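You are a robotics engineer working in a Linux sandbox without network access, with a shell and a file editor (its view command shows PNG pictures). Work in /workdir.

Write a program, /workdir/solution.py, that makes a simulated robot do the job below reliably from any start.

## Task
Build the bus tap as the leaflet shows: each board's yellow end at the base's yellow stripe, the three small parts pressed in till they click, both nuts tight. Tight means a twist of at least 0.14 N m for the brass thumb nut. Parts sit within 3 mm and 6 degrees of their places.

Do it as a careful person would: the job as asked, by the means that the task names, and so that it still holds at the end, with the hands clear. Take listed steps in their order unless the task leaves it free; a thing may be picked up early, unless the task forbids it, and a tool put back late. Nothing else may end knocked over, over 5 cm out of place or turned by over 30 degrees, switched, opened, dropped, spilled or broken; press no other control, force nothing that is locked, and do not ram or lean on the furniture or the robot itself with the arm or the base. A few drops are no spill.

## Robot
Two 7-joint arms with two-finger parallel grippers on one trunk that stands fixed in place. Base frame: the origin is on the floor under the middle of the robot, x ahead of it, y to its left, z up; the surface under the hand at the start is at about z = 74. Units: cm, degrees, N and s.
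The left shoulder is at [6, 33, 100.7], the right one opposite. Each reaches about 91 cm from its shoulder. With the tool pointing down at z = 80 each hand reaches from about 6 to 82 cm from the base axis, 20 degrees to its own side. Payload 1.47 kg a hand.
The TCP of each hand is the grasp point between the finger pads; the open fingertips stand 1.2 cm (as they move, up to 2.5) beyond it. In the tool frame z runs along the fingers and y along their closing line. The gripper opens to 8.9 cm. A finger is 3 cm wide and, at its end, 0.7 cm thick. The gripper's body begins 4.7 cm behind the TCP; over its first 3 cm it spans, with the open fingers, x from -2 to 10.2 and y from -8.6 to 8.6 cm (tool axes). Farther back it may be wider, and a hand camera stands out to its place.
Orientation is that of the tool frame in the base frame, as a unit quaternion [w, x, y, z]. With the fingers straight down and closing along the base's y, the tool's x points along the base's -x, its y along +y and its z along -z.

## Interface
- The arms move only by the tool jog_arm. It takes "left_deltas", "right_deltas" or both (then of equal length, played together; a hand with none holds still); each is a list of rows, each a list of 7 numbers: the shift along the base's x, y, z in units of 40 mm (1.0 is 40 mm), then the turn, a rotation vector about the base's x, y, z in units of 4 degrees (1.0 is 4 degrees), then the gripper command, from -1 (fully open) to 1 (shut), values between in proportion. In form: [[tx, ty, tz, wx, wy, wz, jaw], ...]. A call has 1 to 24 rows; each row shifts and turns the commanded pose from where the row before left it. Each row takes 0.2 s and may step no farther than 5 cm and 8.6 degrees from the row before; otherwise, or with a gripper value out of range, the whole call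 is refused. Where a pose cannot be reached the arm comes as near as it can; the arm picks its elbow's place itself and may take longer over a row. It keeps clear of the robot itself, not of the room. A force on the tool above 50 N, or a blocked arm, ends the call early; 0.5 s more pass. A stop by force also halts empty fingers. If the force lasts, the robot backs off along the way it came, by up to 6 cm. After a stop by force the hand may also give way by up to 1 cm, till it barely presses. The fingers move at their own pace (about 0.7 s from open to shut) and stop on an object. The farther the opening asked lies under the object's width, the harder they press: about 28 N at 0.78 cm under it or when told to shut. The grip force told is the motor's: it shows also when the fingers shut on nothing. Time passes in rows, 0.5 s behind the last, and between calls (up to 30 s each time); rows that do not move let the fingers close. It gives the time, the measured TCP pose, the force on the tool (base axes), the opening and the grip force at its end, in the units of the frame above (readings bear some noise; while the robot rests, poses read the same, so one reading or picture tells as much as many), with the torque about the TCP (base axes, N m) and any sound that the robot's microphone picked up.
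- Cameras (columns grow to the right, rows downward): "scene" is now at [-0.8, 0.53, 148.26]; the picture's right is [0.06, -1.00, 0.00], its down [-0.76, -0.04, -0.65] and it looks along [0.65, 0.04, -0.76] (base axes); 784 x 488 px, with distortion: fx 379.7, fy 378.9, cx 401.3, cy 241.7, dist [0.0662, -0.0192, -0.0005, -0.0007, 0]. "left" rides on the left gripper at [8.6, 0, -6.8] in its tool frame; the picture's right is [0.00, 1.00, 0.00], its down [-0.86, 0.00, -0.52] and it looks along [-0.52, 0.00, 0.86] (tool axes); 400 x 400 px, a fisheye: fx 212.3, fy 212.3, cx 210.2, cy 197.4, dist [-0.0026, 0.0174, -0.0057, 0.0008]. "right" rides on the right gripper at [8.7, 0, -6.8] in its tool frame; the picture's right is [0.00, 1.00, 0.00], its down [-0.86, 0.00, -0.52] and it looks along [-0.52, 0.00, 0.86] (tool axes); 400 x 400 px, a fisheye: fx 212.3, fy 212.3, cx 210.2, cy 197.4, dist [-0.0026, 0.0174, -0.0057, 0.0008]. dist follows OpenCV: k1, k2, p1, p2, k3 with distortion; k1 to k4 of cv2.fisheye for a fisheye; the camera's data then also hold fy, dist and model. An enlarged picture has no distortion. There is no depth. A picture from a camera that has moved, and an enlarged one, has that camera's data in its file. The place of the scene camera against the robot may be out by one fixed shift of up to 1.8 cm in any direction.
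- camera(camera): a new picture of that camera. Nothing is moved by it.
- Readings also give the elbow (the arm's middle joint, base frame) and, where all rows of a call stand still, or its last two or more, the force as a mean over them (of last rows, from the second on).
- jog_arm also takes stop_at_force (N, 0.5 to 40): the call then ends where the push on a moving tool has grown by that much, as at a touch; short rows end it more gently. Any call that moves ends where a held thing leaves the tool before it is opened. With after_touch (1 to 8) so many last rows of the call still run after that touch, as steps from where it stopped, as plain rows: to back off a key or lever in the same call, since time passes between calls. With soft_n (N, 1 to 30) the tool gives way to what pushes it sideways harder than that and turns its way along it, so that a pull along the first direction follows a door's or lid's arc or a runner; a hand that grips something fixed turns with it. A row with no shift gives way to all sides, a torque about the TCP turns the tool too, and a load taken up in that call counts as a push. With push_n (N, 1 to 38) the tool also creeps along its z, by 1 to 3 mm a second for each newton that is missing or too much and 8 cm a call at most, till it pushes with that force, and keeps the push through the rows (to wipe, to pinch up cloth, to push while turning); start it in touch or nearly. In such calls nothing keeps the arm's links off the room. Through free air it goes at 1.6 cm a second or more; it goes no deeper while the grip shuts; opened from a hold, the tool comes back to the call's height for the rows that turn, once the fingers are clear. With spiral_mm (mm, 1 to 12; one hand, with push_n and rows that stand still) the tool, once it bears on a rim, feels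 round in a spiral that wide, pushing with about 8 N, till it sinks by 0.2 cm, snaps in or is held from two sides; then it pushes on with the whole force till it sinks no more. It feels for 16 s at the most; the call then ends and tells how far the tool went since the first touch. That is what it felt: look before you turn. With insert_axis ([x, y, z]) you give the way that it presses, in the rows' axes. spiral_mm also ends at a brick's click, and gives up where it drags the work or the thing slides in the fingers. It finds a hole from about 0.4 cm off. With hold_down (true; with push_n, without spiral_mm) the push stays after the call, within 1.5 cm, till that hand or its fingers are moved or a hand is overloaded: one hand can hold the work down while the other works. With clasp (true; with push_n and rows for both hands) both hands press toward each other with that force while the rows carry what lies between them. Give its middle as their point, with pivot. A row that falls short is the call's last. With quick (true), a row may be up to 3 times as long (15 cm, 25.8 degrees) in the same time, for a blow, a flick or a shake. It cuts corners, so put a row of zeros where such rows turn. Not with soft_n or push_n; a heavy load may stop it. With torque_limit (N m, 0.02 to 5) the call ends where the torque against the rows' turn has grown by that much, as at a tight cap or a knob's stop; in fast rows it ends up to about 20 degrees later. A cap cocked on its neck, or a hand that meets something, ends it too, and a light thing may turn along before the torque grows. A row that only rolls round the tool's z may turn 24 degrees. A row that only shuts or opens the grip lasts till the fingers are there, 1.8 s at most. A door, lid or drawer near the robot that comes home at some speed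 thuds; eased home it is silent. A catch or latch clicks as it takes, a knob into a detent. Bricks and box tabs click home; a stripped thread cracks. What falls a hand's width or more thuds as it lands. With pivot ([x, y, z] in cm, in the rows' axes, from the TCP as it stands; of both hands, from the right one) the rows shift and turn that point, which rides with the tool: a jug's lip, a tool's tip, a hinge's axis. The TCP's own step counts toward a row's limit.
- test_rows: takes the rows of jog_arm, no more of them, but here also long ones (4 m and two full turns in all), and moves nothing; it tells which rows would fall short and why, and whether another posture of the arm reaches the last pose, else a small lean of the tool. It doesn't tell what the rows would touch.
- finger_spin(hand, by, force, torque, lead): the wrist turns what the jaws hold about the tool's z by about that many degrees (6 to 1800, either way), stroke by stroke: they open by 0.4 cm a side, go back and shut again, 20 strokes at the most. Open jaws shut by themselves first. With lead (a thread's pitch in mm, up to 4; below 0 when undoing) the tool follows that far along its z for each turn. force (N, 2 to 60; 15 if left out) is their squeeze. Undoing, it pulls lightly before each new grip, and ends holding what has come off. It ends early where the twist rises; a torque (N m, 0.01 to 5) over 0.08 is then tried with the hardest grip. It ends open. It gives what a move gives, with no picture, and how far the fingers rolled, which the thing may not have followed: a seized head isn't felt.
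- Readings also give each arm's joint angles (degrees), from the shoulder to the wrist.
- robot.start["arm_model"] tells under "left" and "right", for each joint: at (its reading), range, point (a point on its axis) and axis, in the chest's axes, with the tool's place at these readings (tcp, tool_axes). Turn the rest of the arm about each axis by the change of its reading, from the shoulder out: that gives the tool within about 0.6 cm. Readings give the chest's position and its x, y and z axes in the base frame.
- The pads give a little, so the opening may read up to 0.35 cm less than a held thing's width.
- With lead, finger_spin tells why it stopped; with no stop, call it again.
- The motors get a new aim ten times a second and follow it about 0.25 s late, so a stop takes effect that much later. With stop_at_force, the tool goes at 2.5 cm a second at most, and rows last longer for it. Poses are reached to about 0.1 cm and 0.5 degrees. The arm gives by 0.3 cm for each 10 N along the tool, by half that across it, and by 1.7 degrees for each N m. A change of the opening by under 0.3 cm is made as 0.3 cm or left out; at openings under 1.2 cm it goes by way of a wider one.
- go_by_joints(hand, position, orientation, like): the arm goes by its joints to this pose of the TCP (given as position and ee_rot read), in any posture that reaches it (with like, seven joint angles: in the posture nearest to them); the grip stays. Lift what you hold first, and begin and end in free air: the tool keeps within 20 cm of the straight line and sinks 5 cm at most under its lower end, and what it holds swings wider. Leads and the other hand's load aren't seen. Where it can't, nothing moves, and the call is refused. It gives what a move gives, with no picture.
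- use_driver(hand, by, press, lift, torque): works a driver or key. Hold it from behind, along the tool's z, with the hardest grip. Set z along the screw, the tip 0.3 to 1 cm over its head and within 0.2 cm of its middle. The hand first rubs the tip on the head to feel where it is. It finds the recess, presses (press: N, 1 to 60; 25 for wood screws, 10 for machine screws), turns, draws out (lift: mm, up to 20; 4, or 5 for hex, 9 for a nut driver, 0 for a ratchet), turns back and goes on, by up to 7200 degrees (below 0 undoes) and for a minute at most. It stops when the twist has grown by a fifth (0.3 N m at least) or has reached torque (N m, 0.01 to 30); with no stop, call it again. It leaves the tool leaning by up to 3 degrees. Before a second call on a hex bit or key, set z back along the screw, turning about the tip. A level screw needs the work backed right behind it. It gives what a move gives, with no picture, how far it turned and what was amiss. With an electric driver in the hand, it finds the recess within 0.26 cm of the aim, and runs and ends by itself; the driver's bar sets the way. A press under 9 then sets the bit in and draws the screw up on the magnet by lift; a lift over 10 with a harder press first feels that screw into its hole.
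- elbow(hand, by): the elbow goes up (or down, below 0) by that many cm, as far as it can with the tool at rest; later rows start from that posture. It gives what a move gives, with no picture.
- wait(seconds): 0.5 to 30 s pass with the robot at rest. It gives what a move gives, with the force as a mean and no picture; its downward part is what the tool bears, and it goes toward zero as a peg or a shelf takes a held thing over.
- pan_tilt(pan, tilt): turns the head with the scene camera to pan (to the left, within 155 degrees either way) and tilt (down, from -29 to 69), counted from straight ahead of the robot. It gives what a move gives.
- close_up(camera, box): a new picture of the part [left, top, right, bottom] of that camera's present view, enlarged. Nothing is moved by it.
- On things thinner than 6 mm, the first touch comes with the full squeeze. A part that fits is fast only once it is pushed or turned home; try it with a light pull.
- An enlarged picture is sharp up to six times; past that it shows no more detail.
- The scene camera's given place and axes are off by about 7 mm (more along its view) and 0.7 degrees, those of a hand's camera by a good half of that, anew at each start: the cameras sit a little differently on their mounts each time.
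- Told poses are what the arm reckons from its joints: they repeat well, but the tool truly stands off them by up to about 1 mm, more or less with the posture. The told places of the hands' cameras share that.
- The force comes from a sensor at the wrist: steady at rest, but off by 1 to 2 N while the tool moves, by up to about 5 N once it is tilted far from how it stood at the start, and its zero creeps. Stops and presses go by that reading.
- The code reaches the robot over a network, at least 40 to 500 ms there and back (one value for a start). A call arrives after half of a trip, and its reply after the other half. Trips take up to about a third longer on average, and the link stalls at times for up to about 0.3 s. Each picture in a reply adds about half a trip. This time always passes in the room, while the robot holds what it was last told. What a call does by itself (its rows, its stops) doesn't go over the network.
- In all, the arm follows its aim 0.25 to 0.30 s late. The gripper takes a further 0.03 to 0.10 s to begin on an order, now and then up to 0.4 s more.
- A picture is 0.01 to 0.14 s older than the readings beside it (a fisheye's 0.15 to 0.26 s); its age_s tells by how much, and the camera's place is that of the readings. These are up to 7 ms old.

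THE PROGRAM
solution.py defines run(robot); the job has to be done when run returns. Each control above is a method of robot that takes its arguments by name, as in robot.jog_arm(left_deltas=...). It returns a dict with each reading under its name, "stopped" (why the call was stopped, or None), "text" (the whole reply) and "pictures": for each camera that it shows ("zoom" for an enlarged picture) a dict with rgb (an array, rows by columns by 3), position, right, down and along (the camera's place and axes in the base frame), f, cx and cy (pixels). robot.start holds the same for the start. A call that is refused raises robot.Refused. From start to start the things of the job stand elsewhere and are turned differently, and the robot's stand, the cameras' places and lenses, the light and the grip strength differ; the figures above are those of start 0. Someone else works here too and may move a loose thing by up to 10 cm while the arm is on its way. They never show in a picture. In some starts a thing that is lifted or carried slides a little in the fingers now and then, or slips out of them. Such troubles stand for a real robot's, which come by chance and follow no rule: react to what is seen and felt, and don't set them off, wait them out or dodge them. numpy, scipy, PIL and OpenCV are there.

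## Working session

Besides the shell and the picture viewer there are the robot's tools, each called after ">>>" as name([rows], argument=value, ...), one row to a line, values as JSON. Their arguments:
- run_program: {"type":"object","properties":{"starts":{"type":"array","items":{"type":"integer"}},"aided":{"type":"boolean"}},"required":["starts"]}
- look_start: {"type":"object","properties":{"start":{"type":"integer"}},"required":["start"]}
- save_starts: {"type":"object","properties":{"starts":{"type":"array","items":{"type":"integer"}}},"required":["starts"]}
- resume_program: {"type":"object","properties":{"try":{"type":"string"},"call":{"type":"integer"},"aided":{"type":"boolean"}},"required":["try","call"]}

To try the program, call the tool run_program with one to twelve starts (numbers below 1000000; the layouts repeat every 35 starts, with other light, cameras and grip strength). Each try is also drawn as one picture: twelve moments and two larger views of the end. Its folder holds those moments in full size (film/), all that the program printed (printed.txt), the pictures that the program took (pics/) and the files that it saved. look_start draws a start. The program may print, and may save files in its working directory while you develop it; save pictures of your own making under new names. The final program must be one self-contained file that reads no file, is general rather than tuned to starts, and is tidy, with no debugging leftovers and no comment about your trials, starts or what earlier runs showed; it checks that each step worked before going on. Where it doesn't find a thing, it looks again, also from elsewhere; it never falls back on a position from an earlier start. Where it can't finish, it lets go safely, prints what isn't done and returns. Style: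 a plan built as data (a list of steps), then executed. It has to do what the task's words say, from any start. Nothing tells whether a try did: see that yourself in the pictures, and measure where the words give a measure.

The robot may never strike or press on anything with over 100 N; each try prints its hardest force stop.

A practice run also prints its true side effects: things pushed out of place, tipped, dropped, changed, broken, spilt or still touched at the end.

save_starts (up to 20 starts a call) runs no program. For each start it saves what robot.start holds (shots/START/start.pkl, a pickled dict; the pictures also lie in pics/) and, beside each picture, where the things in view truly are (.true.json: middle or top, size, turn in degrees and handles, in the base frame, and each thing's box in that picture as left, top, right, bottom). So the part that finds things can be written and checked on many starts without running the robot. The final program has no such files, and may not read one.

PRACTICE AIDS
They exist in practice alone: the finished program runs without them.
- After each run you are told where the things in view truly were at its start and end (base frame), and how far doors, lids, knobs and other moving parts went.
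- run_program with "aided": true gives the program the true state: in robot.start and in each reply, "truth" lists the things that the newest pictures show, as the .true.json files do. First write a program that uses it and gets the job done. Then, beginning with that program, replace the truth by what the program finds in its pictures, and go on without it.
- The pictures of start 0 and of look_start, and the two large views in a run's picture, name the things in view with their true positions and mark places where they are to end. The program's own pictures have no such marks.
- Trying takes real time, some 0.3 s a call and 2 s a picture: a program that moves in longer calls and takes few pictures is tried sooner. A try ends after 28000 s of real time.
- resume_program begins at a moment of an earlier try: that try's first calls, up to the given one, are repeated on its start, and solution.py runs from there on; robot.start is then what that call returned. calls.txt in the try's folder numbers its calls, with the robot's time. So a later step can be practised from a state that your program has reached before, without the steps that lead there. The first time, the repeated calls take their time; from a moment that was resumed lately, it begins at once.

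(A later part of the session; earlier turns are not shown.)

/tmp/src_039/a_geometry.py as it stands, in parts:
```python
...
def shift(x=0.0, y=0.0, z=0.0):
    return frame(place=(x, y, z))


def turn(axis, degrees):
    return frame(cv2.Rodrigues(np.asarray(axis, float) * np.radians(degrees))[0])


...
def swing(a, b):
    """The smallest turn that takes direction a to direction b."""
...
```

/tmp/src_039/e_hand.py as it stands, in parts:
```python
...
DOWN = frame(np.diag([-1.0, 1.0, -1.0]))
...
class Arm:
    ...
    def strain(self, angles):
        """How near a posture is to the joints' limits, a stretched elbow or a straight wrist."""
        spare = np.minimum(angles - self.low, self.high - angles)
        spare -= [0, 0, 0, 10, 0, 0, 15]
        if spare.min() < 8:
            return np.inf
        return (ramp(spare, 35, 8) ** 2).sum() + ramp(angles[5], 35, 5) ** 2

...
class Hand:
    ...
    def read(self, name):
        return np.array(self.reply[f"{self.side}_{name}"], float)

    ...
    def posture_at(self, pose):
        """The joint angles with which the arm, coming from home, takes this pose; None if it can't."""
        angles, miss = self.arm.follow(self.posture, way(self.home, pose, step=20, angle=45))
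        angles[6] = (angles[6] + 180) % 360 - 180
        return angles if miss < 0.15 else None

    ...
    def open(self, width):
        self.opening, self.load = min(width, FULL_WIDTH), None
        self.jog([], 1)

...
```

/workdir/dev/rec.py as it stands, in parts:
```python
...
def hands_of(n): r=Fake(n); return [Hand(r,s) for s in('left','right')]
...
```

View /tmp/g.png

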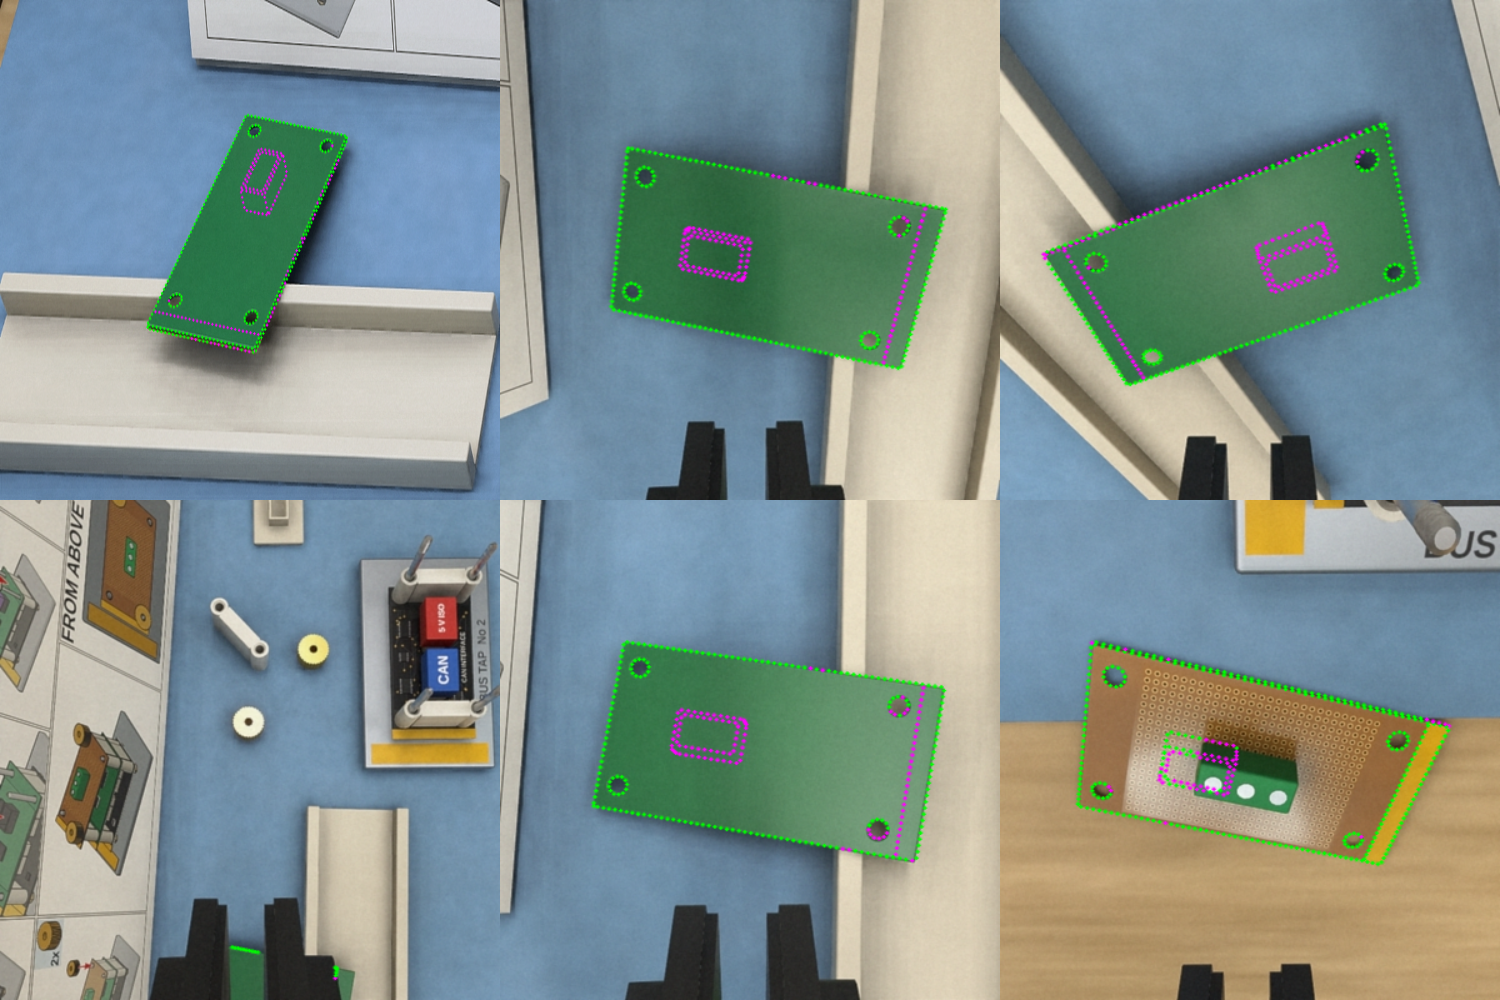

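```bash
cd /workdir; cat src/g_grips.py src/e_hand.py
```

```text
# ---------------------------------------------------------------- grips

TIP_CLEARANCE = 0.15
TURNING_TILTS = (-60, -55, -50, -35, -30, 30, 35, 50, 55, 60)


@dataclass
class Grip:
    """The tool's pose in a part's frame, the part's width there, and how wide the fingers open for it."""
    pose: np.ndarray
    width: float
    opening: float
    cost: float


def grips(kind, holds, ups, tilts):
    """Grips, tilted about their closing axes, that keep the pads off the table with each of the axes up."""
    found = []
    for (axis, low, high), tilt, side in itertools.product(holds, tilts, (1, -1)):
        along = apply(turn(axis, tilt), -ups[0])
        across = np.cross(side * axis, along)
        if any(abs(axis @ up) > 0.1 or along @ up > -0.4 for up in ups):
            continue
        centre, extent = (np.array(high) + low) / 2, np.array(high) - low
        tips = []
        for offset in np.linspace(-0.9, 0.9, 7):
            tip = centre + offset * across
            room = [0.4 + (tip @ up + kind.height(up) - kind.ledge - TIP_CLEARANCE - 0.4 - 1.1 * abs(across @ up))
                    / -(along @ up) for up in ups]
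            depth = min(abs(along) @ extent / 2 - 0.2, *room)
            tips.append((min(depth, 0.5) - 0.25 * abs(offset), depth, tip))
        quality, depth, tip = max(tips, key=lambda option: option[0])
        width = extent @ abs(axis)
        cost = 0.5 - quality + 15 * (1 - abs(axis).max()) + (abs(tilt) / 40 if len(ups) == 1 else 0)
        backs = [back for back in (0, 0.3, 0.6) if depth - back > -0.15]
        for back, play in itertools.product(backs, (1.2, 0.7)):
            place = tip + (depth - back - fingertip(width)) * along
            found.append(Grip(frame(np.column_stack([across, side * axis, along]), place), width, width + play,
                              cost + 2 * back + (1.2 - play)))
    return found


def ways_round(kind, pose, up):
    """The poses that are the same as this one and keep that axis up."""
    return [pose @ twin for twin in kind.twins if np.allclose(apply(twin, up), up)]


@dataclass
class Transfer:
    """A hand takes a part, lying at start, with a grip and brings it to the end."""
    cost: float
    hand: Hand
    grip: Grip
    start: np.ndarray
    end: np.ndarray
    final: bool = False


class Planner:
    """Chooses how a part gets to its place: at once, or by way of a free spot, where it may be turned over."""

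    def __init__(self, space, hands, kind):
        self.space, self.hands, self.kind = space, hands, kind
        self.fitting = grips(kind, kind.holds[:1], [Z], [0])

    def effort(self, hand, grip, pose, at_work=False):
        tool = pose @ grip.pose
        if self.space.blocks(tool @ shift(z=-5), grip.opening, at_work):
            return np.inf
        return self.space.effort(hand, tool, grip.opening, at_work) + abs(tool[1, 3] - 33 * hand.sign) / 60

    def transfer(self, choices, starts, ends, final=False):
        """The best transfer with one of these grips from one of the starts to one of the ends (cost, pose)."""
        best_ends = {}

        def rest(hand, grip, start):
            cost = self.effort(hand, grip, start)
            key = hand.side, id(grip)
            if cost < np.inf and key not in best_ends:
                best_ends[key] = cheapest(ends, lambda end: self.effort(hand, grip, end, final))
            return cost + best_ends[key][0] if best_ends.get(key) else np.inf

        options = [(grip.cost, hand, grip, start) for grip in choices for hand in self.hands for start in starts]
        best = cheapest(options, rest)
        return best and Transfer(*best, best_ends[best[1].side, id(best[2])][1], final)

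    def spots(self, count):
        """The roomiest places on the near side of the table, and how much their room falls short."""
        places = np.array(list(itertools.product(range(36, 54, 3), range(-39, 40, 3))), float)
        costs = (2 * ramp(under(self.space.room, places), 13, 3) + abs(abs(places[:, 1]) - 20) / 60
                 + 0.5 * ramp(places[:, 0], 46, 36))
        chosen = []
        for index in np.argsort(costs):
            if len(chosen) < count and all(np.linalg.norm(places[index] - other) > 10 for _, other in chosen):
                chosen.append((costs[index], places[index]))
        return chosen

    def lying(self, up, place, yaw):
        return shift(*place, self.space.table + self.kind.height(up)) @ turn(Z, yaw) @ swing(up, Z)

    def staged(self, up, spots):
        """The poses, with that axis up at the spots, from which the part can be taken further."""
        ends, rest = [], self.kind.settles(up)
        deepest = {grip.pose[:3, :3].tobytes(): grip for grip in self.turning(rest)[1][::-1]}.values()
        for cost, place in spots:
            for yaw in range(0, 360, 45):
                pose = self.lying(rest, place, yaw)
                best = cheapest([(grip.cost, hand, grip) for grip in deepest for hand in self.hands],
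                                lambda hand, grip: self.effort(hand, grip, pose))
                if best:
                    ends.append((cost + best[0], self.lying(up, place, yaw)))
        return ends

    def turning(self, up):
        """For a part with that axis up: the axis to have up when it is let go, and the grips that bring it there.

        A small part is let go short of a quarter turn, or the pads would meet the table; it topples the rest.
        """
        if up[2] > 0.5:
            return Z, self.fitting
        next_up = Z if up[2] > -0.5 else X
        for next_up in (next_up, unit(next_up + np.tan(np.radians(20)) * up)):
            choices = grips(self.kind, self.kind.holds, [up, next_up], TURNING_TILTS)
            if choices:
                break
        return next_up, choices

    def plan(self, pose, goals, moved):
        """The next transfer of a part that has to get from the pose to one of the goals; None if there is none."""
        pose, up = self.kind.tidied(pose)
        starts, (next_up, choices) = ways_round(self.kind, pose, up), self.turning(up)
        if up[2] > 0.5:
            onward = self.transfer(choices, starts, [(0, goal) for goal in goals], final=True)
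        elif moved or (under(self.space.room, pose[:3, 3]) > 5 and pose[0, 3] < 56):
            spots = [(0, pose[:2, 3]), *self.spots(2)]
            onward = self.transfer(choices, starts, self.staged(next_up, spots))
        else:
            onward = None
        if onward and (moved or onward.cost < 5):
            return onward
        carrying = grips(self.kind, self.kind.holds, [up], (0, -15, 15, -30, 30, -45, 45))
        aside = self.transfer(carrying, starts, self.staged(up, self.spots(3)))
        return onward if not aside or (onward and onward.cost < aside.cost + 1) else aside

    def in_place(self, pose):
        """The best hand, grip and tool pose for working on a part of the assembly."""
        grip = self.fitting[0]
        best = cheapest([(0, hand, way_round) for hand in self.hands for way_round in ways_round(self.kind, pose, Z)],
                        lambda hand, way_round: self.effort(hand, grip, way_round, at_work=True))
        if not best:
            raise Trouble(f"no hand can reach the {self.kind.name}")
        return best[1], grip, best[2] @ grip.pose

    def refuge(self, hand):
        """A pose at a free spot in which the hand can leave the part that it holds."""
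        grip, pose = Grip(inverse(hand.load.pose), hand.width, hand.width + 0.8, 0), hand.pose @ hand.load.pose
        up = self.kind.settles(pose[2, :3])
        ends = [(cost, self.lying(up, place, yaw)) for cost, place in self.spots(5) for yaw in range(0, 360, 45)]
        best = cheapest(ends, lambda end: self.effort(hand, grip, end))
        return best[1] if best else frame(pose[:3, :3], self.lying(up, self.spots(1)[0][1], 0)[:3, 3])


# ---------------------------------------------------------------- the hands

DOWN = frame(np.diag([-1.0, 1.0, -1.0]))
FULL_WIDTH = 8.88
HOME_POSTURE = np.array([30.0, -45.0, -35.0, 130.0, -25.0, 86.0, -140.0])


def fingertip(width):
    """How far the fingertips stand beyond the TCP at this opening."""
    return np.sqrt(5.3 ** 2 - (width / 2 - 0.95) ** 2) - 2.8


def gripper_boxes(width):
    """The gripper as boxes (x0, x1, y0, y1, z0, z1) in the tool frame; the pads come first."""
    tip, pad, knuckle = fingertip(width), width / 2, 5.2 + 0.39 * width
    finger = [(-1.5, 1.5, pad, pad + 0.7, tip - 3.9, tip),
              (-0.8, 0.8, pad + 0.7, pad + 1.3, tip - 3.9, tip - 0.8),
              (-1.1, 1.1, pad, (pad + 1.3 + knuckle) / 2, -3.0, tip - 3.6),
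              (-1.1, 1.1, pad, knuckle, -7.7, -2.9)]
    boxes = [box for x0, x1, y0, y1, z0, z1 in finger
             for box in ((x0, x1, y0, y1, z0, z1), (x0, x1, -y1, -y0, z0, z1))]
    return boxes + [(-2, 2, -4.9, 4.9, -12, -4.7), (-5.2, -2, -3, 3, -11.5, -7.5), (2, 10.4, -2.3, 2.3, -11, -5.7)]


@functools.lru_cache(None)
def gripper_screen(width):
    """What the gripper hides from its own camera."""
    shape = Shape()
    for box in gripper_boxes(width)[:4]:
        shape.solid(oblong(*box[:4]), *box[4:])
    return shape


@functools.lru_cache(None)
def gripper_points(width):
    """Points all over the gripper's skin, and the room that each of them needs."""
    points, room = [], []
    for index, box in enumerate(gripper_boxes(width)):
        low, high = np.array(box).reshape(3, 2).T
        step = 0.5 if index < 4 else 1.2
        grid = np.array(list(itertools.product(
            *(np.linspace(a, b, int(np.ceil((b - a) / step)) + 1) for a, b in zip(low, high)))))
        grid = grid[((grid < low + 1e-6) | (grid > high - 1e-6)).any(1)]
        points.append(grid)
        room.append(np.full(len(grid), index >= 4))
    return np.vstack(points), np.concatenate(room)


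def way(start, goal, wind=0, step=4.0, angle=8.0):
    """Poses in steps from start to goal, with so many more full turns about the vertical."""
    change = goal[:3, :3] @ start[:3, :3].T
    quaternion = Rotation.from_matrix(change).as_quat()
    yaw = (np.degrees(2 * np.arctan2(*quaternion[2:])) + 180) % 360 - 180 + 360 * wind
    lean = as_step(turn(Z, -yaw) @ frame(change))
    stride = goal[:3, 3] - start[:3, 3]
    count = int(np.ceil(max(1, np.linalg.norm(stride) / step,
                            np.hypot(yaw, np.degrees(np.linalg.norm(lean))) / angle)))
    return [frame((turn(Z, yaw * share) @ nudge(lean * share) @ start)[:3, :3], start[:3, 3] + share * stride)
            for share in np.arange(1, count + 1) / count]


class Arm:
    """The kinematics of one arm."""

    def __init__(self, model, chest):
        self.zero = np.array(model["at"], float)
        self.low, self.high = np.array(model["range"], float).T
        self.points = apply(chest, model["point"])
        self.axes = unit(np.array(model["axis"]) @ chest[:3, :3].T)
        self.crosses = np.array([np.cross(np.eye(3), axis) for axis in self.axes])
        self.tool = chest @ frame(orthonormal(np.array(model["tool_axes"], float).T), model["tcp"])

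    def forward(self, angles):
        """The tool's pose, and each joint's place and axis."""
        turns = np.radians(angles - self.zero)[:, None, None]
        joints = np.tile(np.eye(4), (7, 1, 1))
        joints[:, :3, :3] += np.sin(turns) * self.crosses + (1 - np.cos(turns)) * (self.crosses @ self.crosses)
        joints[:, :3, 3] = self.points - np.einsum("nij,nj->ni", joints[:, :3, :3], self.points)
        chain = np.array(list(itertools.accumulate(joints, np.matmul)))
        return (chain[-1] @ self.tool, np.einsum("nij,nj->ni", chain[:, :3, :3], self.points) + chain[:, :3, 3],
                np.einsum("nij,nj->ni", chain[:, :3, :3], self.axes))

    def follow(self, angles, poses):
        """The joint angles after passing through the poses, and by how much the last is missed."""
        angles = np.array(angles, float)
        for goal, rounds in zip(poses, [2] * (len(poses) - 1) + [10]):
            for _ in range(rounds):
                tool, points, axes = self.forward(angles)
                error = np.r_[20 * cv2.Rodrigues(goal[:3, :3] @ tool[:3, :3].T)[0].ravel(),
                              goal[:3, 3] - tool[:3, 3]]
                if np.linalg.norm(error) < 0.05:
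                    break
                slopes = np.vstack([20 * axes.T, np.cross(axes, tool[:3, 3] - points).T])
                change = np.degrees(slopes.T @ np.linalg.solve(slopes @ slopes.T + 2 * np.eye(6), error))
                angles += change * min(1, 25 / abs(change[:6]).max(initial=1))
        return angles, np.linalg.norm(error)

    def strain(self, angles):
        """How near a posture is to the joints' limits, a stretched elbow or a straight wrist."""
        spare = np.minimum(angles - self.low, self.high - angles)
        spare -= [0, 0, 0, 10, 0, 0, 15]
        if spare.min() < 8:
            return np.inf
        return (ramp(spare, 35, 8) ** 2).sum() + ramp(angles[5], 35, 5) ** 2

    def skin(self, angles):
        """Points on the lower side of the forearm and the wrist."""
        points = self.forward(angles)[1]
        centres = np.vstack([np.linspace(points[3], points[4], 6), np.linspace(points[4], points[6], 3)])
        around = np.vstack([[-Z], np.c_[ring(0, 0, 1, 6), np.zeros(6)], np.c_[ring(0, 0, 0.7, 6), np.full(6, -0.7)]])
        return (centres[:, None] + 5.0 * around).reshape(-1, 3)


@dataclass
class Load:
    """A part in a hand: its pose in the tool frame, and how wide it is between the pads."""
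    kind: Kind
    pose: np.ndarray
    width: float


class Hand:
    """One arm with its gripper and its camera."""

    def __init__(self, robot, side):
        self.robot, self.side, self.reply = robot, side, robot.start
        self.sign = 1 if side == "left" else -1
        start = robot.start
        self.arm = Arm(start["arm_model"][side], frame(np.array(start["chest axes"]).T, start["chest position"]))
        self.home = shift(34, 48 * self.sign, 104) @ turn(Z, 30 * self.sign) @ DOWN
        self.posture = self.arm.follow(HOME_POSTURE, way(self.arm.forward(HOME_POSTURE)[0], self.home))[0]
        self.fisheye = start["pictures"][side]
        self.lens = inverse(self.pose) @ told_pose(self.fisheye)
        self.correction = np.eye(4)
        self.opening, self.load = FULL_WIDTH, None

    def read(self, name):
        return np.array(self.reply[f"{self.side}_{name}"], float)

    @property
    def pose(self):
        return frame(Rotation.from_quat(np.roll(self.read("ee_rot"), -1)).as_matrix(), self.read("position"))

    @property
    def width(self):
        return round(self.load.width if self.load else float(self.read("width")), 1)

    @property
    def away(self):
        return gap(self.pose, self.home)[0] > 2

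    def facing(self, point, distance, attitude):
        """The tool's pose, in this attitude, from which its camera sees the point past the fingers."""
        return shift(*point) @ attitude @ shift(*-(self.lens[:3, 3] + distance * unit([-0.4, 0, 0.917])))

    def posture_at(self, pose):
        """The joint angles with which the arm, coming from home, takes this pose; None if it can't."""
        angles, miss = self.arm.follow(self.posture, way(self.home, pose, step=20, angle=45))
        angles[6] = (angles[6] + 180) % 360 - 180
        return angles if miss < 0.15 else None

    def order(self, control, **arguments):
        """Call one of the robot's controls; returns why it stopped, if it did."""
        try:
            self.reply = getattr(self.robot, control)(**arguments)
        except self.robot.Refused as refusal:
            raise Refusal(f"the robot refused a move ({refusal})") from refusal
        stopped = self.reply["stopped"]
        if self.load and self.opening == 0 and (
                self.read("width") < self.load.width - 0.6 or "left the tool" in (stopped or "")):
            name, self.load = self.load.kind.name, None
            raise Trouble(f"the {name} slipped out of the fingers")
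        return stopped

    def rows(self, poses, still=0):
        poses, jaw = [self.pose, *poses], 1 - 2 * self.opening / FULL_WIDTH
        rows = [[*(b[:3, 3] - a[:3, 3]) / 4, *np.degrees(as_step(frame(b[:3, :3] @ a[:3, :3].T))[:3]) / 4, jaw]
                for a, b in zip(poses, poses[1:])]
        return np.array(rows + [[0] * 6 + [jaw]] * still, float).tolist()

    def jog(self, poses, still=0, **options):
        """Pass through the poses, then stay for so many rows; returns why it stopped, if it did."""
        rows = self.rows(poses, still)
        for first in range(0, len(rows), 24):
            stopped = self.order("jog_arm", **{f"{self.side}_deltas": rows[first:first + 24]}, **options)
            if stopped:
                return stopped
        return None

    def reaches(self, poses):
        """Whether the robot expects to pass through the poses."""
        rows = self.rows(poses[::-(1 + len(poses) // 24)][::-1])
        return "fall short" not in self.robot.test_rows(**{f"{self.side}_deltas": rows})["text"]

    def route(self, goals, limit=180):
        """The poses through the goals, turning the way round that keeps the last joint within the limit."""
        start, angles, poses = self.pose, self.read("joint angles"), []
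        for goal in goals:
            angles = self.arm.follow(angles, way(start, goal, step=8, angle=20))[0]
            over = int(np.sign(angles[6])) if abs(angles[6]) > limit else 0
            angles[6] -= 360 * over
            poses += way(start, goal, -self.sign * over)
            start = goal
        return poses

    def follow(self, poses, within=1.0):
        """Move through free air."""
        stopped = self.jog(poses, 2)
        distance, angle = gap(self.pose, poses[-1])
        if stopped or distance > within or angle > 4 * within:
            raise Trouble(f"the {self.side} hand did not get where it should ({stopped or 'it fell short'})")

    def go(self, goal):
        self.follow(way(self.pose, goal))

    def feel(self, goal, force=4.0, step=0.5):
        """Move gently; returns whether the hand met something on the way."""
        return bool(self.jog(way(self.pose, goal, step=step, angle=2), 2, stop_at_force=force))

    def settle(self, goal, within=0.03):
        """Correct small errors of the pose."""
        for _ in range(3):
            distance, angle = gap(self.pose, goal)
            if distance < within and angle < 0.3:
                break
            self.go(goal)

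    def push(self, force, direction, rows, **options):
        """Push with a force for so many rows; returns whether a click was heard."""
        self.jog([], rows, push_n=force, insert_axis=direction.tolist(), **options)
        return any(sound in (self.reply.get("heard") or "") for sound in ("snap", "click"))

    def press(self, force, direction, rows=10):
        """Push straight, giving way to the sides."""
        return self.push(force, direction, rows, soft_n=2)

    def seek(self, force, direction):
        """Feel round for the hole, then push."""
        return self.push(force, direction, 2, spiral_mm=4)

    def spin(self, degrees, squeeze, torque):
        """Screw on what is between the pads; returns whether the twist rose."""
        self.load = None
        stopped = self.order("finger_spin", hand=self.side, by=degrees, force=squeeze, torque=torque, lead=NUT_PITCH)
        self.opening = self.width
        return "twist" in (stopped or "")

    def open(self, width):
        self.opening, self.load = min(width, FULL_WIDTH), None
        self.jog([], 1)

    def shut(self):
        self.opening = 0
        self.jog([], 1)

    def go_home(self):
        """Go to the place beside the work, and take up the posture that leaves most freedom."""
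        if self.away and self.jog(self.route([self.home])):
            raise Trouble(f"the {self.side} hand was stopped on its way")
        if self.away or abs(self.read("joint angles") - self.posture).max() > 12:
            quaternion = np.roll(Rotation.from_matrix(self.home[:3, :3]).as_quat(), 1)
            with contextlib.suppress(Refusal):
                self.order("go_by_joints", hand=self.side, position=self.home[:3, 3].tolist(),
                           orientation=quaternion.tolist(), like=self.posture.tolist())

    def measure_load(self, view):
        """See how the part sits between the pads."""
        load, tool = self.load, self.pose
        pose = held_pose(load.kind, view, tool, tool @ load.pose, apply(tool, (fingertip(load.width) - 0.4) * Z))
        if pose is None:
            raise Trouble(f"the {load.kind.name} does not sit in the fingers as it should")
        load.pose = inverse(tool) @ pose

    def look(self, point, radius):
        """An enlarged picture of what lies within the radius of a point."""
        ray = apply(inverse(self.pose @ self.lens), point)
        lens, size = self.fisheye, np.array(self.fisheye["rgb"].shape[1::-1])
        middle = [lens["cx"], lens["cy"]] + lens["f"] * unit(ray[:2]) * np.arccos(unit(ray)[2])
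        half = max(lens["f"] * np.arctan(radius / np.linalg.norm(ray)), 34)
        middle = np.clip(middle, half, size - half)
        box = [int(edge) for edge in (*(middle - half), *(middle + half))]
        picture = self.robot.close_up(camera=self.side, box=box)["pictures"]["zoom"]
        screen = gripper_screen(round(self.width + (0.3 if self.load else 0), 1)).moved(self.pose)
        return View(picture["rgb"], picture["f"], (picture["cx"], picture["cy"]), told_pose(picture),
                    self.correction, screen)
```

```bash
cd /workdir; cat src/a_geometry.py src/b_shape.py; cat dev/off.py dev/mkflip.py; grep -h "slipped out" runs/0*/log.txt | grep "carry_out" | sed 's/.*carry_out//' | sort | uniq -c
```

```text
"""Builds the bus tap: three boards, three plugs, four spacers and two nuts on a base.

Things are found by colour in the head camera and then measured by fitting their
edges in enlarged hand-camera pictures.  Lengths are in cm and angles in degrees;
a pose is a 4 x 4 matrix in the robot's base frame.
"""
import contextlib
import copy
import functools
import itertools
from dataclasses import dataclass

import cv2
import numpy as np
from scipy import ndimage, optimize
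from scipy.spatial.transform import Rotation

X, Y, Z = np.eye(3)


class Trouble(Exception):
    """A step did not work out."""


class Refusal(Trouble):
    """The robot refused a call, and nothing has moved."""


# ---------------------------------------------------------------- poses

def frame(rotation=None, place=(0, 0, 0)):
    pose = np.eye(4)
    if rotation is not None:
        pose[:3, :3] = rotation
    pose[:3, 3] = place
    return pose


def shift(x=0.0, y=0.0, z=0.0):
    return frame(place=(x, y, z))


def turn(axis, degrees):
    return frame(cv2.Rodrigues(np.asarray(axis, float) * np.radians(degrees))[0])


def inverse(pose):
    return frame(pose[:3, :3].T, -pose[:3, :3].T @ pose[:3, 3])


def apply(pose, points):
    return np.asarray(points, float) @ pose[:3, :3].T + pose[:3, 3]


def nudge(step):
    """The pose of a small rotation vector (radians) and a shift."""
    return frame(cv2.Rodrigues(np.array(step[:3], float))[0], step[3:])


def as_step(pose):
    return np.r_[Rotation.from_matrix(pose[:3, :3]).as_rotvec(), pose[:3, 3]]


def gap(a, b):
    """The distance and the angle between two poses."""
    step = as_step(inverse(a) @ b)
    return np.linalg.norm(step[3:]), np.degrees(np.linalg.norm(step[:3]))


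def unit(vectors):
    vectors = np.asarray(vectors, float)
    return vectors / (np.linalg.norm(vectors, axis=-1, keepdims=True) + 1e-12)


def swing(a, b):
    """The smallest turn that takes direction a to direction b."""
    a, b = unit(a), unit(b)
    axis = np.cross(a, b)
    if np.linalg.norm(axis) < 1e-6:
        axis = np.cross(a, Y if abs(a[0]) > 0.9 else X)
    return turn(unit(axis), angle_between(a, b))


def angle_between(a, b):
    return np.degrees(np.arccos(np.clip(unit(a) @ unit(b), -1, 1)))


def turned_in_place(rotation, pose, centre=None):
    """The pose turned about a point (its own origin by default), in base axes."""
    centre = pose[:3, 3] if centre is None else centre
    return shift(*centre) @ rotation @ shift(*-centre) @ pose


# ---------------------------------------------------------------- shapes

def oblong(x0, x1, y0, y1):
    return np.array([[x0, y0], [x1, y0], [x1, y1], [x0, y1]], float)


def ring(x, y, radius, sides=24, start=0.0):
    angles = np.radians(start) + np.arange(sides) * 2 * np.pi / sides
    return np.column_stack([x + radius * np.cos(angles), y + radius * np.sin(angles)])


class Shape:
    """A rigid thing: convex solids, sample points on its edges, and coloured spots."""

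    PLANES = 10

    def __init__(self, step=0.2, rough=0.0):
        self.step, self.rough = step, rough        # how far apart its edge points are, and how ragged its edges
        self.edges = np.zeros((0, 14))     # point, tangent, two face normals, rounding, smooth
        self.planes = np.zeros((0, self.PLANES, 4))
        self.corners = np.zeros((0, 3))
        self.spots = np.zeros((0, 6))      # point, normal
        self.colours = np.zeros(0, "U8")

    def edge(self, a, b, one, two, rounding=0.0, smooth=False):
        a, b = np.asarray(a, float), np.asarray(b, float)
        count = max(1, int(np.linalg.norm(b - a) / self.step + 0.37))
        points = a + (np.arange(count)[:, None] + 0.5) / count * (b - a)
        rest = np.tile(np.r_[unit(b - a), one, two, rounding, smooth], (count, 1))
        self.edges = np.vstack([self.edges, np.hstack([points, rest])])

    def mark(self, outline, z, side=1):
        """An outline drawn on a face that looks up (or down, with side -1)."""
        for a, b in zip(outline, np.roll(outline, -1, 0)):
            self.edge([*a, z], [*b, z], side * Z, side * Z)

    def solid(self, outline, z0, z1):
        """A prism that hides what lies behind it."""
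        outline = outline[::-(-len(outline) // (self.PLANES - 2))]
        sides = np.roll(outline, -1, 0) - outline
        normals = unit(sides[:, ::-1] * [1, -1])
        planes = np.tile([0, 0, 1, z1], (self.PLANES, 1)).astype(float)
        planes[1] = [0, 0, -1, -z0]
        planes[2:2 + len(outline), :2] = normals
        planes[2:2 + len(outline), 2] = 0
        planes[2:2 + len(outline), 3] = (normals * outline).sum(1)
        self.planes = np.concatenate([self.planes, planes[None]])
        self.corners = np.vstack([self.corners, [[*p, z] for p in outline for z in (z0, z1)]])

    def prism(self, outline, z0, z1, rounding=0.0, top=True, foot=True):
        """A solid prism with its edges; one of many sides counts as a cylinder."""
        sides = np.roll(outline, -1, 0) - outline
        normals = np.column_stack([unit(sides[:, ::-1] * [1, -1]), np.zeros(len(outline))])
        before = np.roll(normals, 1, 0)
        inward = (normals + before) / (1 + (normals * before).sum(1, keepdims=True))
        core = outline - rounding * inward[:, :2]
        low, high = z0 + rounding, z1 - rounding
        self.solid(outline - 0.4 * rounding * inward[:, :2], z0 + 0.4 * rounding, z1 - 0.4 * rounding)
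        for a, b, normal, other in zip(core, np.roll(core, -1, 0), normals, before):
            self.edge([*a, low], [*a, high], normal, other, rounding, len(outline) > 8)
            if top:
                self.edge([*a, high], [*b, high], normal, Z, rounding)
            if foot:
                self.edge([*a, low], [*b, low], normal, -Z, rounding)

    def paint(self, colour, xs, ys, zs, normal):
        """Spots of a colour on a grid, on a face with that normal."""
        spots = [[*p, *normal] for p in itertools.product(xs, ys, zs)]
        self.spots = np.vstack([self.spots, spots])
        self.colours = np.r_[self.colours, [colour] * len(spots)]

    def paint_box(self, colour, low, high, count=3):
        spans = [np.linspace(a + 0.15, b - 0.15, count) for a, b in zip(low, high)]
        for axis, (side, level) in itertools.product(range(3), ((-1, low), (1, high))):
            grid = [[level[axis]] if k == axis else spans[k] for k in range(3)]
            self.paint(colour, *grid, side * np.eye(3)[axis])

    def moved(self, pose):
        other, rotation = Shape(self.step), frame(pose[:3, :3])
        other.edges = np.hstack([apply(pose, self.edges[:, :3]),
                                 *(apply(rotation, self.edges[:, k:k + 3]) for k in (3, 6, 9)),
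                                 self.edges[:, 12:]])
        normals = apply(rotation, self.planes[..., :3])
        other.planes = np.dstack([normals, self.planes[..., 3] + normals @ pose[:3, 3]])
        other.corners = apply(pose, self.corners)
        other.spots = np.hstack([apply(pose, self.spots[:, :3]), apply(rotation, self.spots[:, 3:])])
        other.colours = self.colours
        return other

    def __add__(self, other):
        both = Shape(self.step)
        for name in ("edges", "planes", "corners", "spots", "colours"):
            setattr(both, name, np.concatenate([getattr(self, name), getattr(other, name)]))
        return both

    def hides(self, points, eye, margin=-0.015):
        """Which points lie behind a solid (grown by the margin), seen from the eye."""
        normals = self.planes[..., :3].reshape(-1, 3).T
        size = (len(points), *self.planes.shape[:2])
        room = self.planes[..., 3] + margin - (points @ normals).reshape(size)
        rate = ((eye - points) @ normals).reshape(size) + 1e-9
        enter = np.where(rate < 0, room / rate, 0).max(2, initial=0)
        leave = np.where(rate > 0, room / rate, 1).min(2, initial=1)
        return (enter < leave).any(1)

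    def tops(self, places):
        """How high the solids reach over these (x, y) places."""
        room = self.planes[..., 3] - np.einsum("nk,spk->nsp", places, self.planes[..., :2])
        slope = self.planes[..., 2] + 1e-9
        high = np.where(slope > 0, room / slope, np.inf).min(2)
        low = np.where(slope < 0, room / slope, -np.inf).max(2)
        return np.where(low < high, high, 0).max(1)

    def outline(self, eye):
        """The edge points that the eye sees, and their tangents."""
        edges = self.edges
        sight = unit(eye - edges[:, :3])
        one, two = (sight * edges[:, 6:9]).sum(1), (sight * edges[:, 9:12]).sum(1)
        rim = (one > 0) != (two > 0)
        shown = rim | ((np.minimum(one, two) > 0.15) & (edges[:, 13] == 0))
        edges, rim, one, two = edges[shown], rim[shown], one[shown], two[shown]
        outward = unit(np.where(rim, abs(two), 1)[:, None] * edges[:, 6:9]
                       + np.where(rim, abs(one), 1)[:, None] * edges[:, 9:12])
        points = edges[:, :3] + edges[:, 12:13] * outward
        seen = ~self.hides(points, eye)
        return points[seen], edges[seen, 3:6]


import pickle,time,sys,glob
for f in sorted(glob.glob('/workdir/src/[a-z]_*.py')): exec(open(f).read())
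sys.path.insert(0,'/workdir/dev'); from grid import grid
np.set_printoptions(precision=3,suppress=True,linewidth=160)
def load(run): return {s['name']:s for s in pickle.load(open(f'/workdir/runs/{run}/shots.pkl','rb'))}
def tipz(w): return 2.5-5.3+np.sqrt(5.3**2-(w/2-.95)**2)
def fing(w):
    s=Shape(); tip=tipz(w)
    for k in(-1,1):
        a,b=sorted([k*w/2,k*(w/2+.7)]); s.solid(oblong(-1.5,1.5,a,b),tip-3.9,tip)
        a,b=sorted([k*w/2,k*(w/2+1.4)]); s.solid(oblong(-1.1,1.1,a,b),-5,tip-.7)
    s.solid(oblong(-2,2,-5,5),-12,-4.7)
    return s
def tcp(s): return frame(s['tcp'][1],s['tcp'][0])
def V(s,corr=np.eye(4),extra=None):
    p=s['pic']; sc=fing(s['width']).moved(tcp(s))
    return View(p['rgb'],p['f'],(p['cx'],p['cy']),told_pose(p),corr,sc+extra if extra else sc)
def P(x,y,z,yaw=0): return shift(x,y,z)@turn(Z,yaw)
def show(p): return f"{p[:3,3]} {Rotation.from_matrix(p[:3,:3]).as_euler('ZYX',degrees=True).round(2)}"
def overlay(v,items,k=1.6):
    im=cv2.resize(v.rgb,None,fx=k,fy=k,interpolation=cv2.INTER_CUBIC)
    for sh,p in items:
        m=Match(v,sh,p,3); px=m.found-m.offsets[:,None]*m.normals
        for a,o,w in zip(px,m.offsets,m.weights): cv2.circle(im,tuple((((a+.5)*k-.5)*8).round().astype(int)),8,(0,255,0) if w>0.1 and abs(o)<1.2 else (255,0,255),-1,cv2.LINE_AA,3)
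    return im
DOWN=frame(np.diag([-1.,1,-1]))
import sys,pickle,subprocess
subprocess.run('dev/make.sh 0 3',shell=True)
sc={}
for a in sys.argv[1:]:
    n,s=a.split('=')
    sc[tuple(pickle.load(open(f'/workdir/shots/{n}/start.pkl','rb'))['left_position'])]=s
open('solution.py','a').write(open('dev/flip.py').read()+'SCEN = {'+', '.join(f'{k}: {v}' for k,v in sc.items())+'}\n')
      3  the black board slipped out of the fingers
      4  the blue module slipped out of the fingers
      1  the brown board slipped out of the fingers
      5  the green board slipped out of the fingers
      3  the nut slipped out of the fingers
      7  the purple plug slipped out of the fingers
      3  the red module slipped out of the fingers
      4  the spacer slipped out of the fingers
```

```bash
cd /workdir; cat dev/flip.py; ls shots | head -50 | tr '\n' ' '; cat > /tmp/a.py <<'E'
exec(open('/workdir/dev/rec.py').read())
np.set_printoptions(precision=0,suppress=True,linewidth=200)
hs=hands_of(0)
print(hs[0].arm.low,hs[0].arm.high)
for x,z in ((40,100),(48,100),(56,100),(48,110),(48,92)):
  for roll in range(0,360,45):
    out=[]
    for h in hs:
        pose=shift(x,h.sign*2,z)@turn(X,-90*h.sign)@turn(Z,h.sign*roll)@DOWN
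        a=h.posture_at(pose)
        out.append(None if a is None else (round(float(h.arm.strain(a)),2),a))
    print(x,z,roll,pose[:3,0].round(1),pose[:3,2].round(1),out[0],out[1] and out[1][0])
E
python3 /tmp/a.py
```

```text
def _near(b, kind):
    for p in Bench.loose_parts(b, kind, False):
        if 'pose' not in _S or all(np.linalg.norm(p[:2,3]-q) > 2 for q in _S['others']): yield p
def _tip(b, kind, path):
    b.free_hands(); b.survey(); _say('===== tip')
    pose = next(_near(b, kind))
    if 'pose' not in _S:
        _S['others'] = [np.array(t['centre'][:2]) for t in b.hands[0].robot.start['truth'] if kind is NUT and 'thumb' in t['name'] and np.linalg.norm(np.array(t['centre'][:2])-pose[:2,3]) > 2]; _S['pose'] = pose
    for _ in range(5):
        b.map_space(kind, pose)
        P = Planner(b.space, b.hands, kind)
        pose, up = kind.tidied(pose)
        if up @ path[-1] > 0.5: return
        next_up = Z if abs(up[1]) > 0.5 else X if abs(up[2]) > 0.5 else path[-1]
        for next_up in (next_up, unit(next_up + (0.2 if up[2] > 0.5 else 0.36) * up)):
            choices = grips(kind, kind.holds, [up, next_up], TURNING_TILTS)
            if choices: break
        ends = [(c, P.lying(next_up, place, yaw)) for c, place in P.spots(3) for yaw in range(0,360,45)]
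        t = P.transfer(choices, ways_round(kind,pose,up), ends)
        if not t:
            t = P.transfer(grips(kind, kind.holds, [up], (0,)), ways_round(kind,pose,up), [(c, P.lying(up, place, yaw)) for c, place in P.spots(2) for yaw in (0,45)])
        _say('TIP', kind.name, up, next_up, t.cost, t.grip.cost, t.grip.width, _tp(t.start @ t.grip.pose), _tp(t.end @ t.grip.pose))
        b.pick(t, kind); b.put_down(t.hand, t.end)
        pose = b.inspect(kind, t.end)
        _say('TIPPED', _p(t.end), _p(pose))
        if pose is None: raise Trouble('not at rest')
    raise Trouble('many moves')
def _run(robot):
    b = Builder(robot); b.find_base()
    kind, up = SCEN[tuple(robot.start['left_position'])]
    print('tipped', persevere(_tip, b, kind, [up]))
    step = Step(Builder.stack, kind, (1.5, 0, 4.5))
    b.loose_parts = lambda kind, dropped: _near(b, kind)
    def again():
        b.free_hands(); b.survey(); _say('===== fetch'); b.fetch(step)
    print('fetched', persevere(again))
    b.finish()
0 1 10 11 12 13 14 15 16 17 18 19 2 20 21 22 23 24 25 26 27 28 29 3 30 31 32 33 34 4 5 6 7 8 9 [-175. -116. -175.   -3. -175.  -95. -175.] [175. 118. 175. 181. 175. 178. 175.]
40 100 0 [-1.  0.  0.] [ 0.  1. -0.] (inf, array([107., -88., -89., 154.,  11.,   9., 171.])) inf
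40 100 45 [-1.  0.  1.] [ 0.  1. -0.] (inf, array([106., -59., -83., 148.,  71.,  29., 173.])) inf
40 100 90 [-0.  0.  1.] [ 0.  1. -0.] (0.77, array([  65.,   -2.,  -53.,  147.,   99.,   82., -146.])) 0.77
40 100 135 [1. 0. 1.] [ 0.  1. -0.] (0.16, array([  45.,   -2.,  -32.,  147.,  100.,   82., -101.])) 0.16
40 100 180 [1. 0. 0.] [ 0.  1. -0.] (0.16, array([ 32.,  -1., -20., 147., 100.,  83., -56.])) 0.16
40 100 225 [ 1. -0. -1.] [ 0.  1. -0.] (inf, array([ 125.,  -74., -108.,  128., -130.,  -31.,  174.])) inf
40 100 270 [ 0. -0. -1.] [ 0.  1. -0.] (inf, array([ 106., -112.,  -99.,  149.,  -61.,   21.,  134.])) inf
40 100 315 [-1. -0. -1.] [ 0.  1. -0.] (inf, array([107., -97., -96., 153., -28.,  10., 154.])) inf
48 100 0 [-1.  0.  0.] [ 0.  1. -0.] (inf, array([115., -86., -90., 138.,  13.,  17., 169.])) inf
48 100 45 [-1.  0.  1.] [ 0.  1. -0.] (inf, array([118., -48., -97., 132.,  71.,  43., 176.])) inf
48 100 90 [-0.  0.  1.] [ 0.  1. -0.] (0.35, array([  55.,   16.,  -48.,  131.,  104.,   95., -141.])) 0.35
48 100 135 [1. 0. 1.] [ 0.  1. -0.] (0.0, array([ 43.,  14., -36., 131., 102.,  91., -97.])) 0.0
48 100 180 [1. 0. 0.] [ 0.  1. -0.] (0.0, array([ 33.,  12., -25., 131., 100.,  89., -52.])) 0.0
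48 100 225 [ 1. -0. -1.] [ 0.  1. -0.] (inf, array([ 139.,  -66., -118.,  108., -124.,  -45.,  177.])) inf
48 100 270 [ 0. -0. -1.] [ 0.  1. -0.] (inf, array([ 115., -116.,  -91.,  134.,  -54.,   28.,  127.])) inf
48 100 315 [-1. -0. -1.] [ 0.  1. -0.] (inf, array([ 115., -100.,  -92.,  137.,  -25.,   19.,  152.])) inf
56 100 0 [-1.  0.  0.] [ 0.  1. -0.] (inf, array([124., -83., -92., 120.,  16.,  26., 168.])) inf
56 100 45 [-1.  0.  1.] [ 0.  1. -0.] (inf, array([ 131.,  -50., -108.,  115.,   65.,   48., -177.])) inf
56 100 90 [-0.  0.  1.] [ 0.  1. -0.] (0.13, array([  45.,   30.,  -44.,  115.,  108.,  101., -135.])) 0.13
56 100 135 [1. 0. 1.] [ 0.  1. -0.] (0.0, array([ 39.,  28., -36., 115., 105.,  97., -91.])) 0.0
56 100 180 [1. 0. 0.] [ 0.  1. -0.] (0.0, array([ 32.,  26., -28., 114., 103.,  94., -46.])) 0.0
56 100 225 [ 1. -0. -1.] [ 0.  1. -0.] (inf, array([ 156.,  -65., -131.,   82., -122.,  -59., -174.])) inf
56 100 270 [ 0. -0. -1.] [ 0.  1. -0.] (inf, array([ 126., -115.,  -83.,  118.,  -46.,   35.,  121.])) inf
56 100 315 [-1. -0. -1.] [ 0.  1. -0.] (1.4, array([ 124., -101.,  -89.,  120.,  -21.,   27.,  149.])) 1.4
48 110 0 [-1.  0.  0.] [ 0.  1. -0.] (inf, array([114., -75., -77., 135.,  26.,  20., 174.])) inf
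48 110 45 [-1.  0.  1.] [ 0.  1. -0.] (inf, array([ 105.,  -32.,  -83.,  129.,   78.,   53., -173.])) inf
48 110 90 [-0.  0.  1.] [ 0.  1. -0.] (0.02, array([  58.,   -1.,  -47.,  129.,   96.,   82., -129.])) 0.02
48 110 135 [1. 0. 1.] [ 0.  1. -0.] (0.0, array([ 47.,  -1., -37., 129.,  96.,  82., -84.])) 0.0
48 110 180 [1. 0. 0.] [ 0.  1. -0.] (0.0, array([ 37.,  -1., -27., 129.,  96.,  82., -39.])) 0.0
48 110 225 [ 1. -0. -1.] [ 0.  1. -0.] (inf, array([ 122., -110.,  -77.,  132.,  -54.,   30.,   96.])) inf
48 110 270 [ 0. -0. -1.] [ 0.  1. -0.] (0.87, array([ 120., -103.,  -79.,  133.,  -43.,   25.,  133.])) 0.87
48 110 315 [-1. -0. -1.] [ 0.  1. -0.] (inf, array([117., -90., -80., 136., -15.,  18., 159.])) inf
48 92 0 [-1.  0.  0.] [ 0.  1. -0.] (inf, array([ 116.,  -94., -100.,  136.,    4.,   18.,  165.])) inf
48 92 45 [-1.  0.  1.] [ 0.  1. -0.] (inf, array([ 123.,  -64., -104.,  131.,   61.,   34.,  171.])) inf
48 92 90 [-0.  0.  1.] [ 0.  1. -0.] (0.82, array([  49.,   30.,  -42.,  130.,  109.,  102., -149.])) 0.82
48 92 135 [1. 0. 1.] [ 0.  1. -0.] (0.0, array([  38.,   26.,  -31.,  130.,  105.,   97., -106.])) 0.0
48 92 180 [1. 0. 0.] [ 0.  1. -0.] (0.0, array([ 29.,  25., -21., 130., 103.,  93., -62.])) 0.0
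48 92 225 [ 1. -0. -1.] [ 0.  1. -0.] (inf, array([ 135.,  -92., -105.,  101., -164.,  -36., -160.])) inf
48 92 270 [ 0. -0. -1.] [ 0.  1. -0.] (inf, array([ 147.,  -69., -132.,  107., -116.,  -52., -153.])) inf
48 92 315 [-1. -0. -1.] [ 0.  1. -0.] (inf, array([ 113., -108., -102.,  135.,  -33.,   21.,  148.])) inf
```

```bash
cd /workdir; sed -i 's/turn(X,-90\*h.sign)/turn(X,90*h.sign)/' /tmp/a.py; sed -i 's/turn(X,90\*h.sign)/turn(X,-90*h.sign)/' /tmp/a.py; python3 - <<'E'
exec(open('/workdir/dev/rec.py').read())
np.set_printoptions(precision=0,suppress=True,linewidth=200)
hs=hands_of(0)
print((turn(X,-90)@DOWN)[:3,2], [h.sign for h in hs], [h.side for h in hs])
for x,z in ((42,100),(50,100),(50,108)):
  for roll in range(0,360,45):
    out=[]
    for h in hs:
        pose=shift(x,h.sign*2,z)@swing(-Z,-h.sign*Y)@turn(Z,h.sign*roll)@DOWN
        a=h.posture_at(pose)
        out.append(None if a is None else (round(float(h.arm.strain(a)),2),a,pose[:3,0].round(1),pose[:3,2].round(1)))
    print(x,z,roll,out[0],out[1] and out[1][0])
E
```

```text
[ 0. -1. -0.] [1, -1] ['left', 'right']
42 100 0 (inf, array([109., -87., -89., 150.,  11.,  11., 170.]), array([-1.,  0.,  0.]), array([ 0., -1., -0.])) inf
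42 100 45 (inf, array([109., -55., -86., 144.,  71.,  33., 174.]), array([-1., -0.,  1.]), array([ 0., -1., -0.])) inf
42 100 90 (0.62, array([  63.,    3.,  -52.,  143.,  100.,   86., -145.]), array([-0., -0.,  1.]), array([ 0., -1., -0.])) 0.62
42 100 135 (0.07, array([  45.,    2.,  -34.,  143.,  100.,   85., -100.]), array([ 1., -0.,  1.]), array([ 0., -1., -0.])) 0.07
42 100 180 (0.07, array([ 32.,   2., -21., 143., 100.,  84., -55.]), array([ 1., -0.,  0.]), array([ 0., -1., -0.])) 0.07
42 100 225 (inf, array([ 127.,  -74., -107.,  122., -134.,  -33.,  179.]), array([ 1.,  0., -1.]), array([ 0., -1., -0.])) inf
42 100 270 (inf, array([ 108., -113.,  -97.,  145.,  -59.,   23.,  132.]), array([ 0.,  0., -1.]), array([ 0., -1., -0.])) inf
42 100 315 (inf, array([109., -98., -95., 149., -27.,  12., 154.]), array([-1.,  0., -1.]), array([ 0., -1., -0.])) inf
50 100 0 (inf, array([117., -85., -90., 134.,  14.,  19., 169.]), array([-1.,  0.,  0.]), array([ 0., -1., -0.])) inf
50 100 45 (inf, array([ 122.,  -47., -101.,  128.,   71.,   45.,  177.]), array([-1., -0.,  1.]), array([ 0., -1., -0.])) inf
50 100 90 (0.29, array([  53.,   20.,  -47.,  127.,  105.,   97., -140.]), array([-0., -0.,  1.]), array([ 0., -1., -0.])) 0.29
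50 100 135 (0.0, array([ 43.,  17., -36., 127., 102.,  93., -95.]), array([ 1., -0.,  1.]), array([ 0., -1., -0.])) 0.0
50 100 180 (0.0, array([ 33.,  16., -26., 127., 101.,  90., -51.]), array([ 1., -0.,  0.]), array([ 0., -1., -0.])) 0.0
50 100 225 (inf, array([ 144.,  -64., -123.,  103., -121.,  -50.,  177.]), array([ 1.,  0., -1.]), array([ 0., -1., -0.])) inf
50 100 270 (inf, array([ 118., -116.,  -89.,  130.,  -52.,   30.,  126.]), array([ 0.,  0., -1.]), array([ 0., -1., -0.])) inf
50 100 315 (1.72, array([ 117., -100.,  -91.,  133.,  -24.,   21.,  152.]), array([-1.,  0., -1.]), array([ 0., -1., -0.])) 1.72
50 108 0 (inf, array([116., -76., -81., 132.,  24.,  21., 172.]), array([-1.,  0.,  0.]), array([ 0., -1., -0.])) inf
50 108 45 (inf, array([ 114.,  -32.,  -93.,  126.,   78.,   55., -175.]), array([-1., -0.,  1.]), array([ 0., -1., -0.])) inf
50 108 90 (0.04, array([  56.,    7.,  -49.,  126.,   99.,   88., -131.]), array([-0., -0.,  1.]), array([ 0., -1., -0.])) 0.04
50 108 135 (0.0, array([ 47.,   6., -39., 126.,  98.,  86., -86.]), array([ 1., -0.,  1.]), array([ 0., -1., -0.])) 0.0
50 108 180 (0.0, array([ 37.,   6., -29., 126.,  98.,  85., -41.]), array([ 1., -0.,  0.]), array([ 0., -1., -0.])) 0.0
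50 108 225 (inf, array([ 143.,  -53., -119.,  101., -118.,  -53., -173.]), array([ 1.,  0., -1.]), array([ 0., -1., -0.])) inf
50 108 270 (0.93, array([ 121., -105.,  -80.,  130.,  -43.,   27.,  131.]), array([ 0.,  0., -1.]), array([ 0., -1., -0.])) 0.93
50 108 315 (inf, array([119., -92., -82., 132., -16.,  20., 156.]), array([-1.,  0., -1.]), array([ 0., -1., -0.])) inf
```

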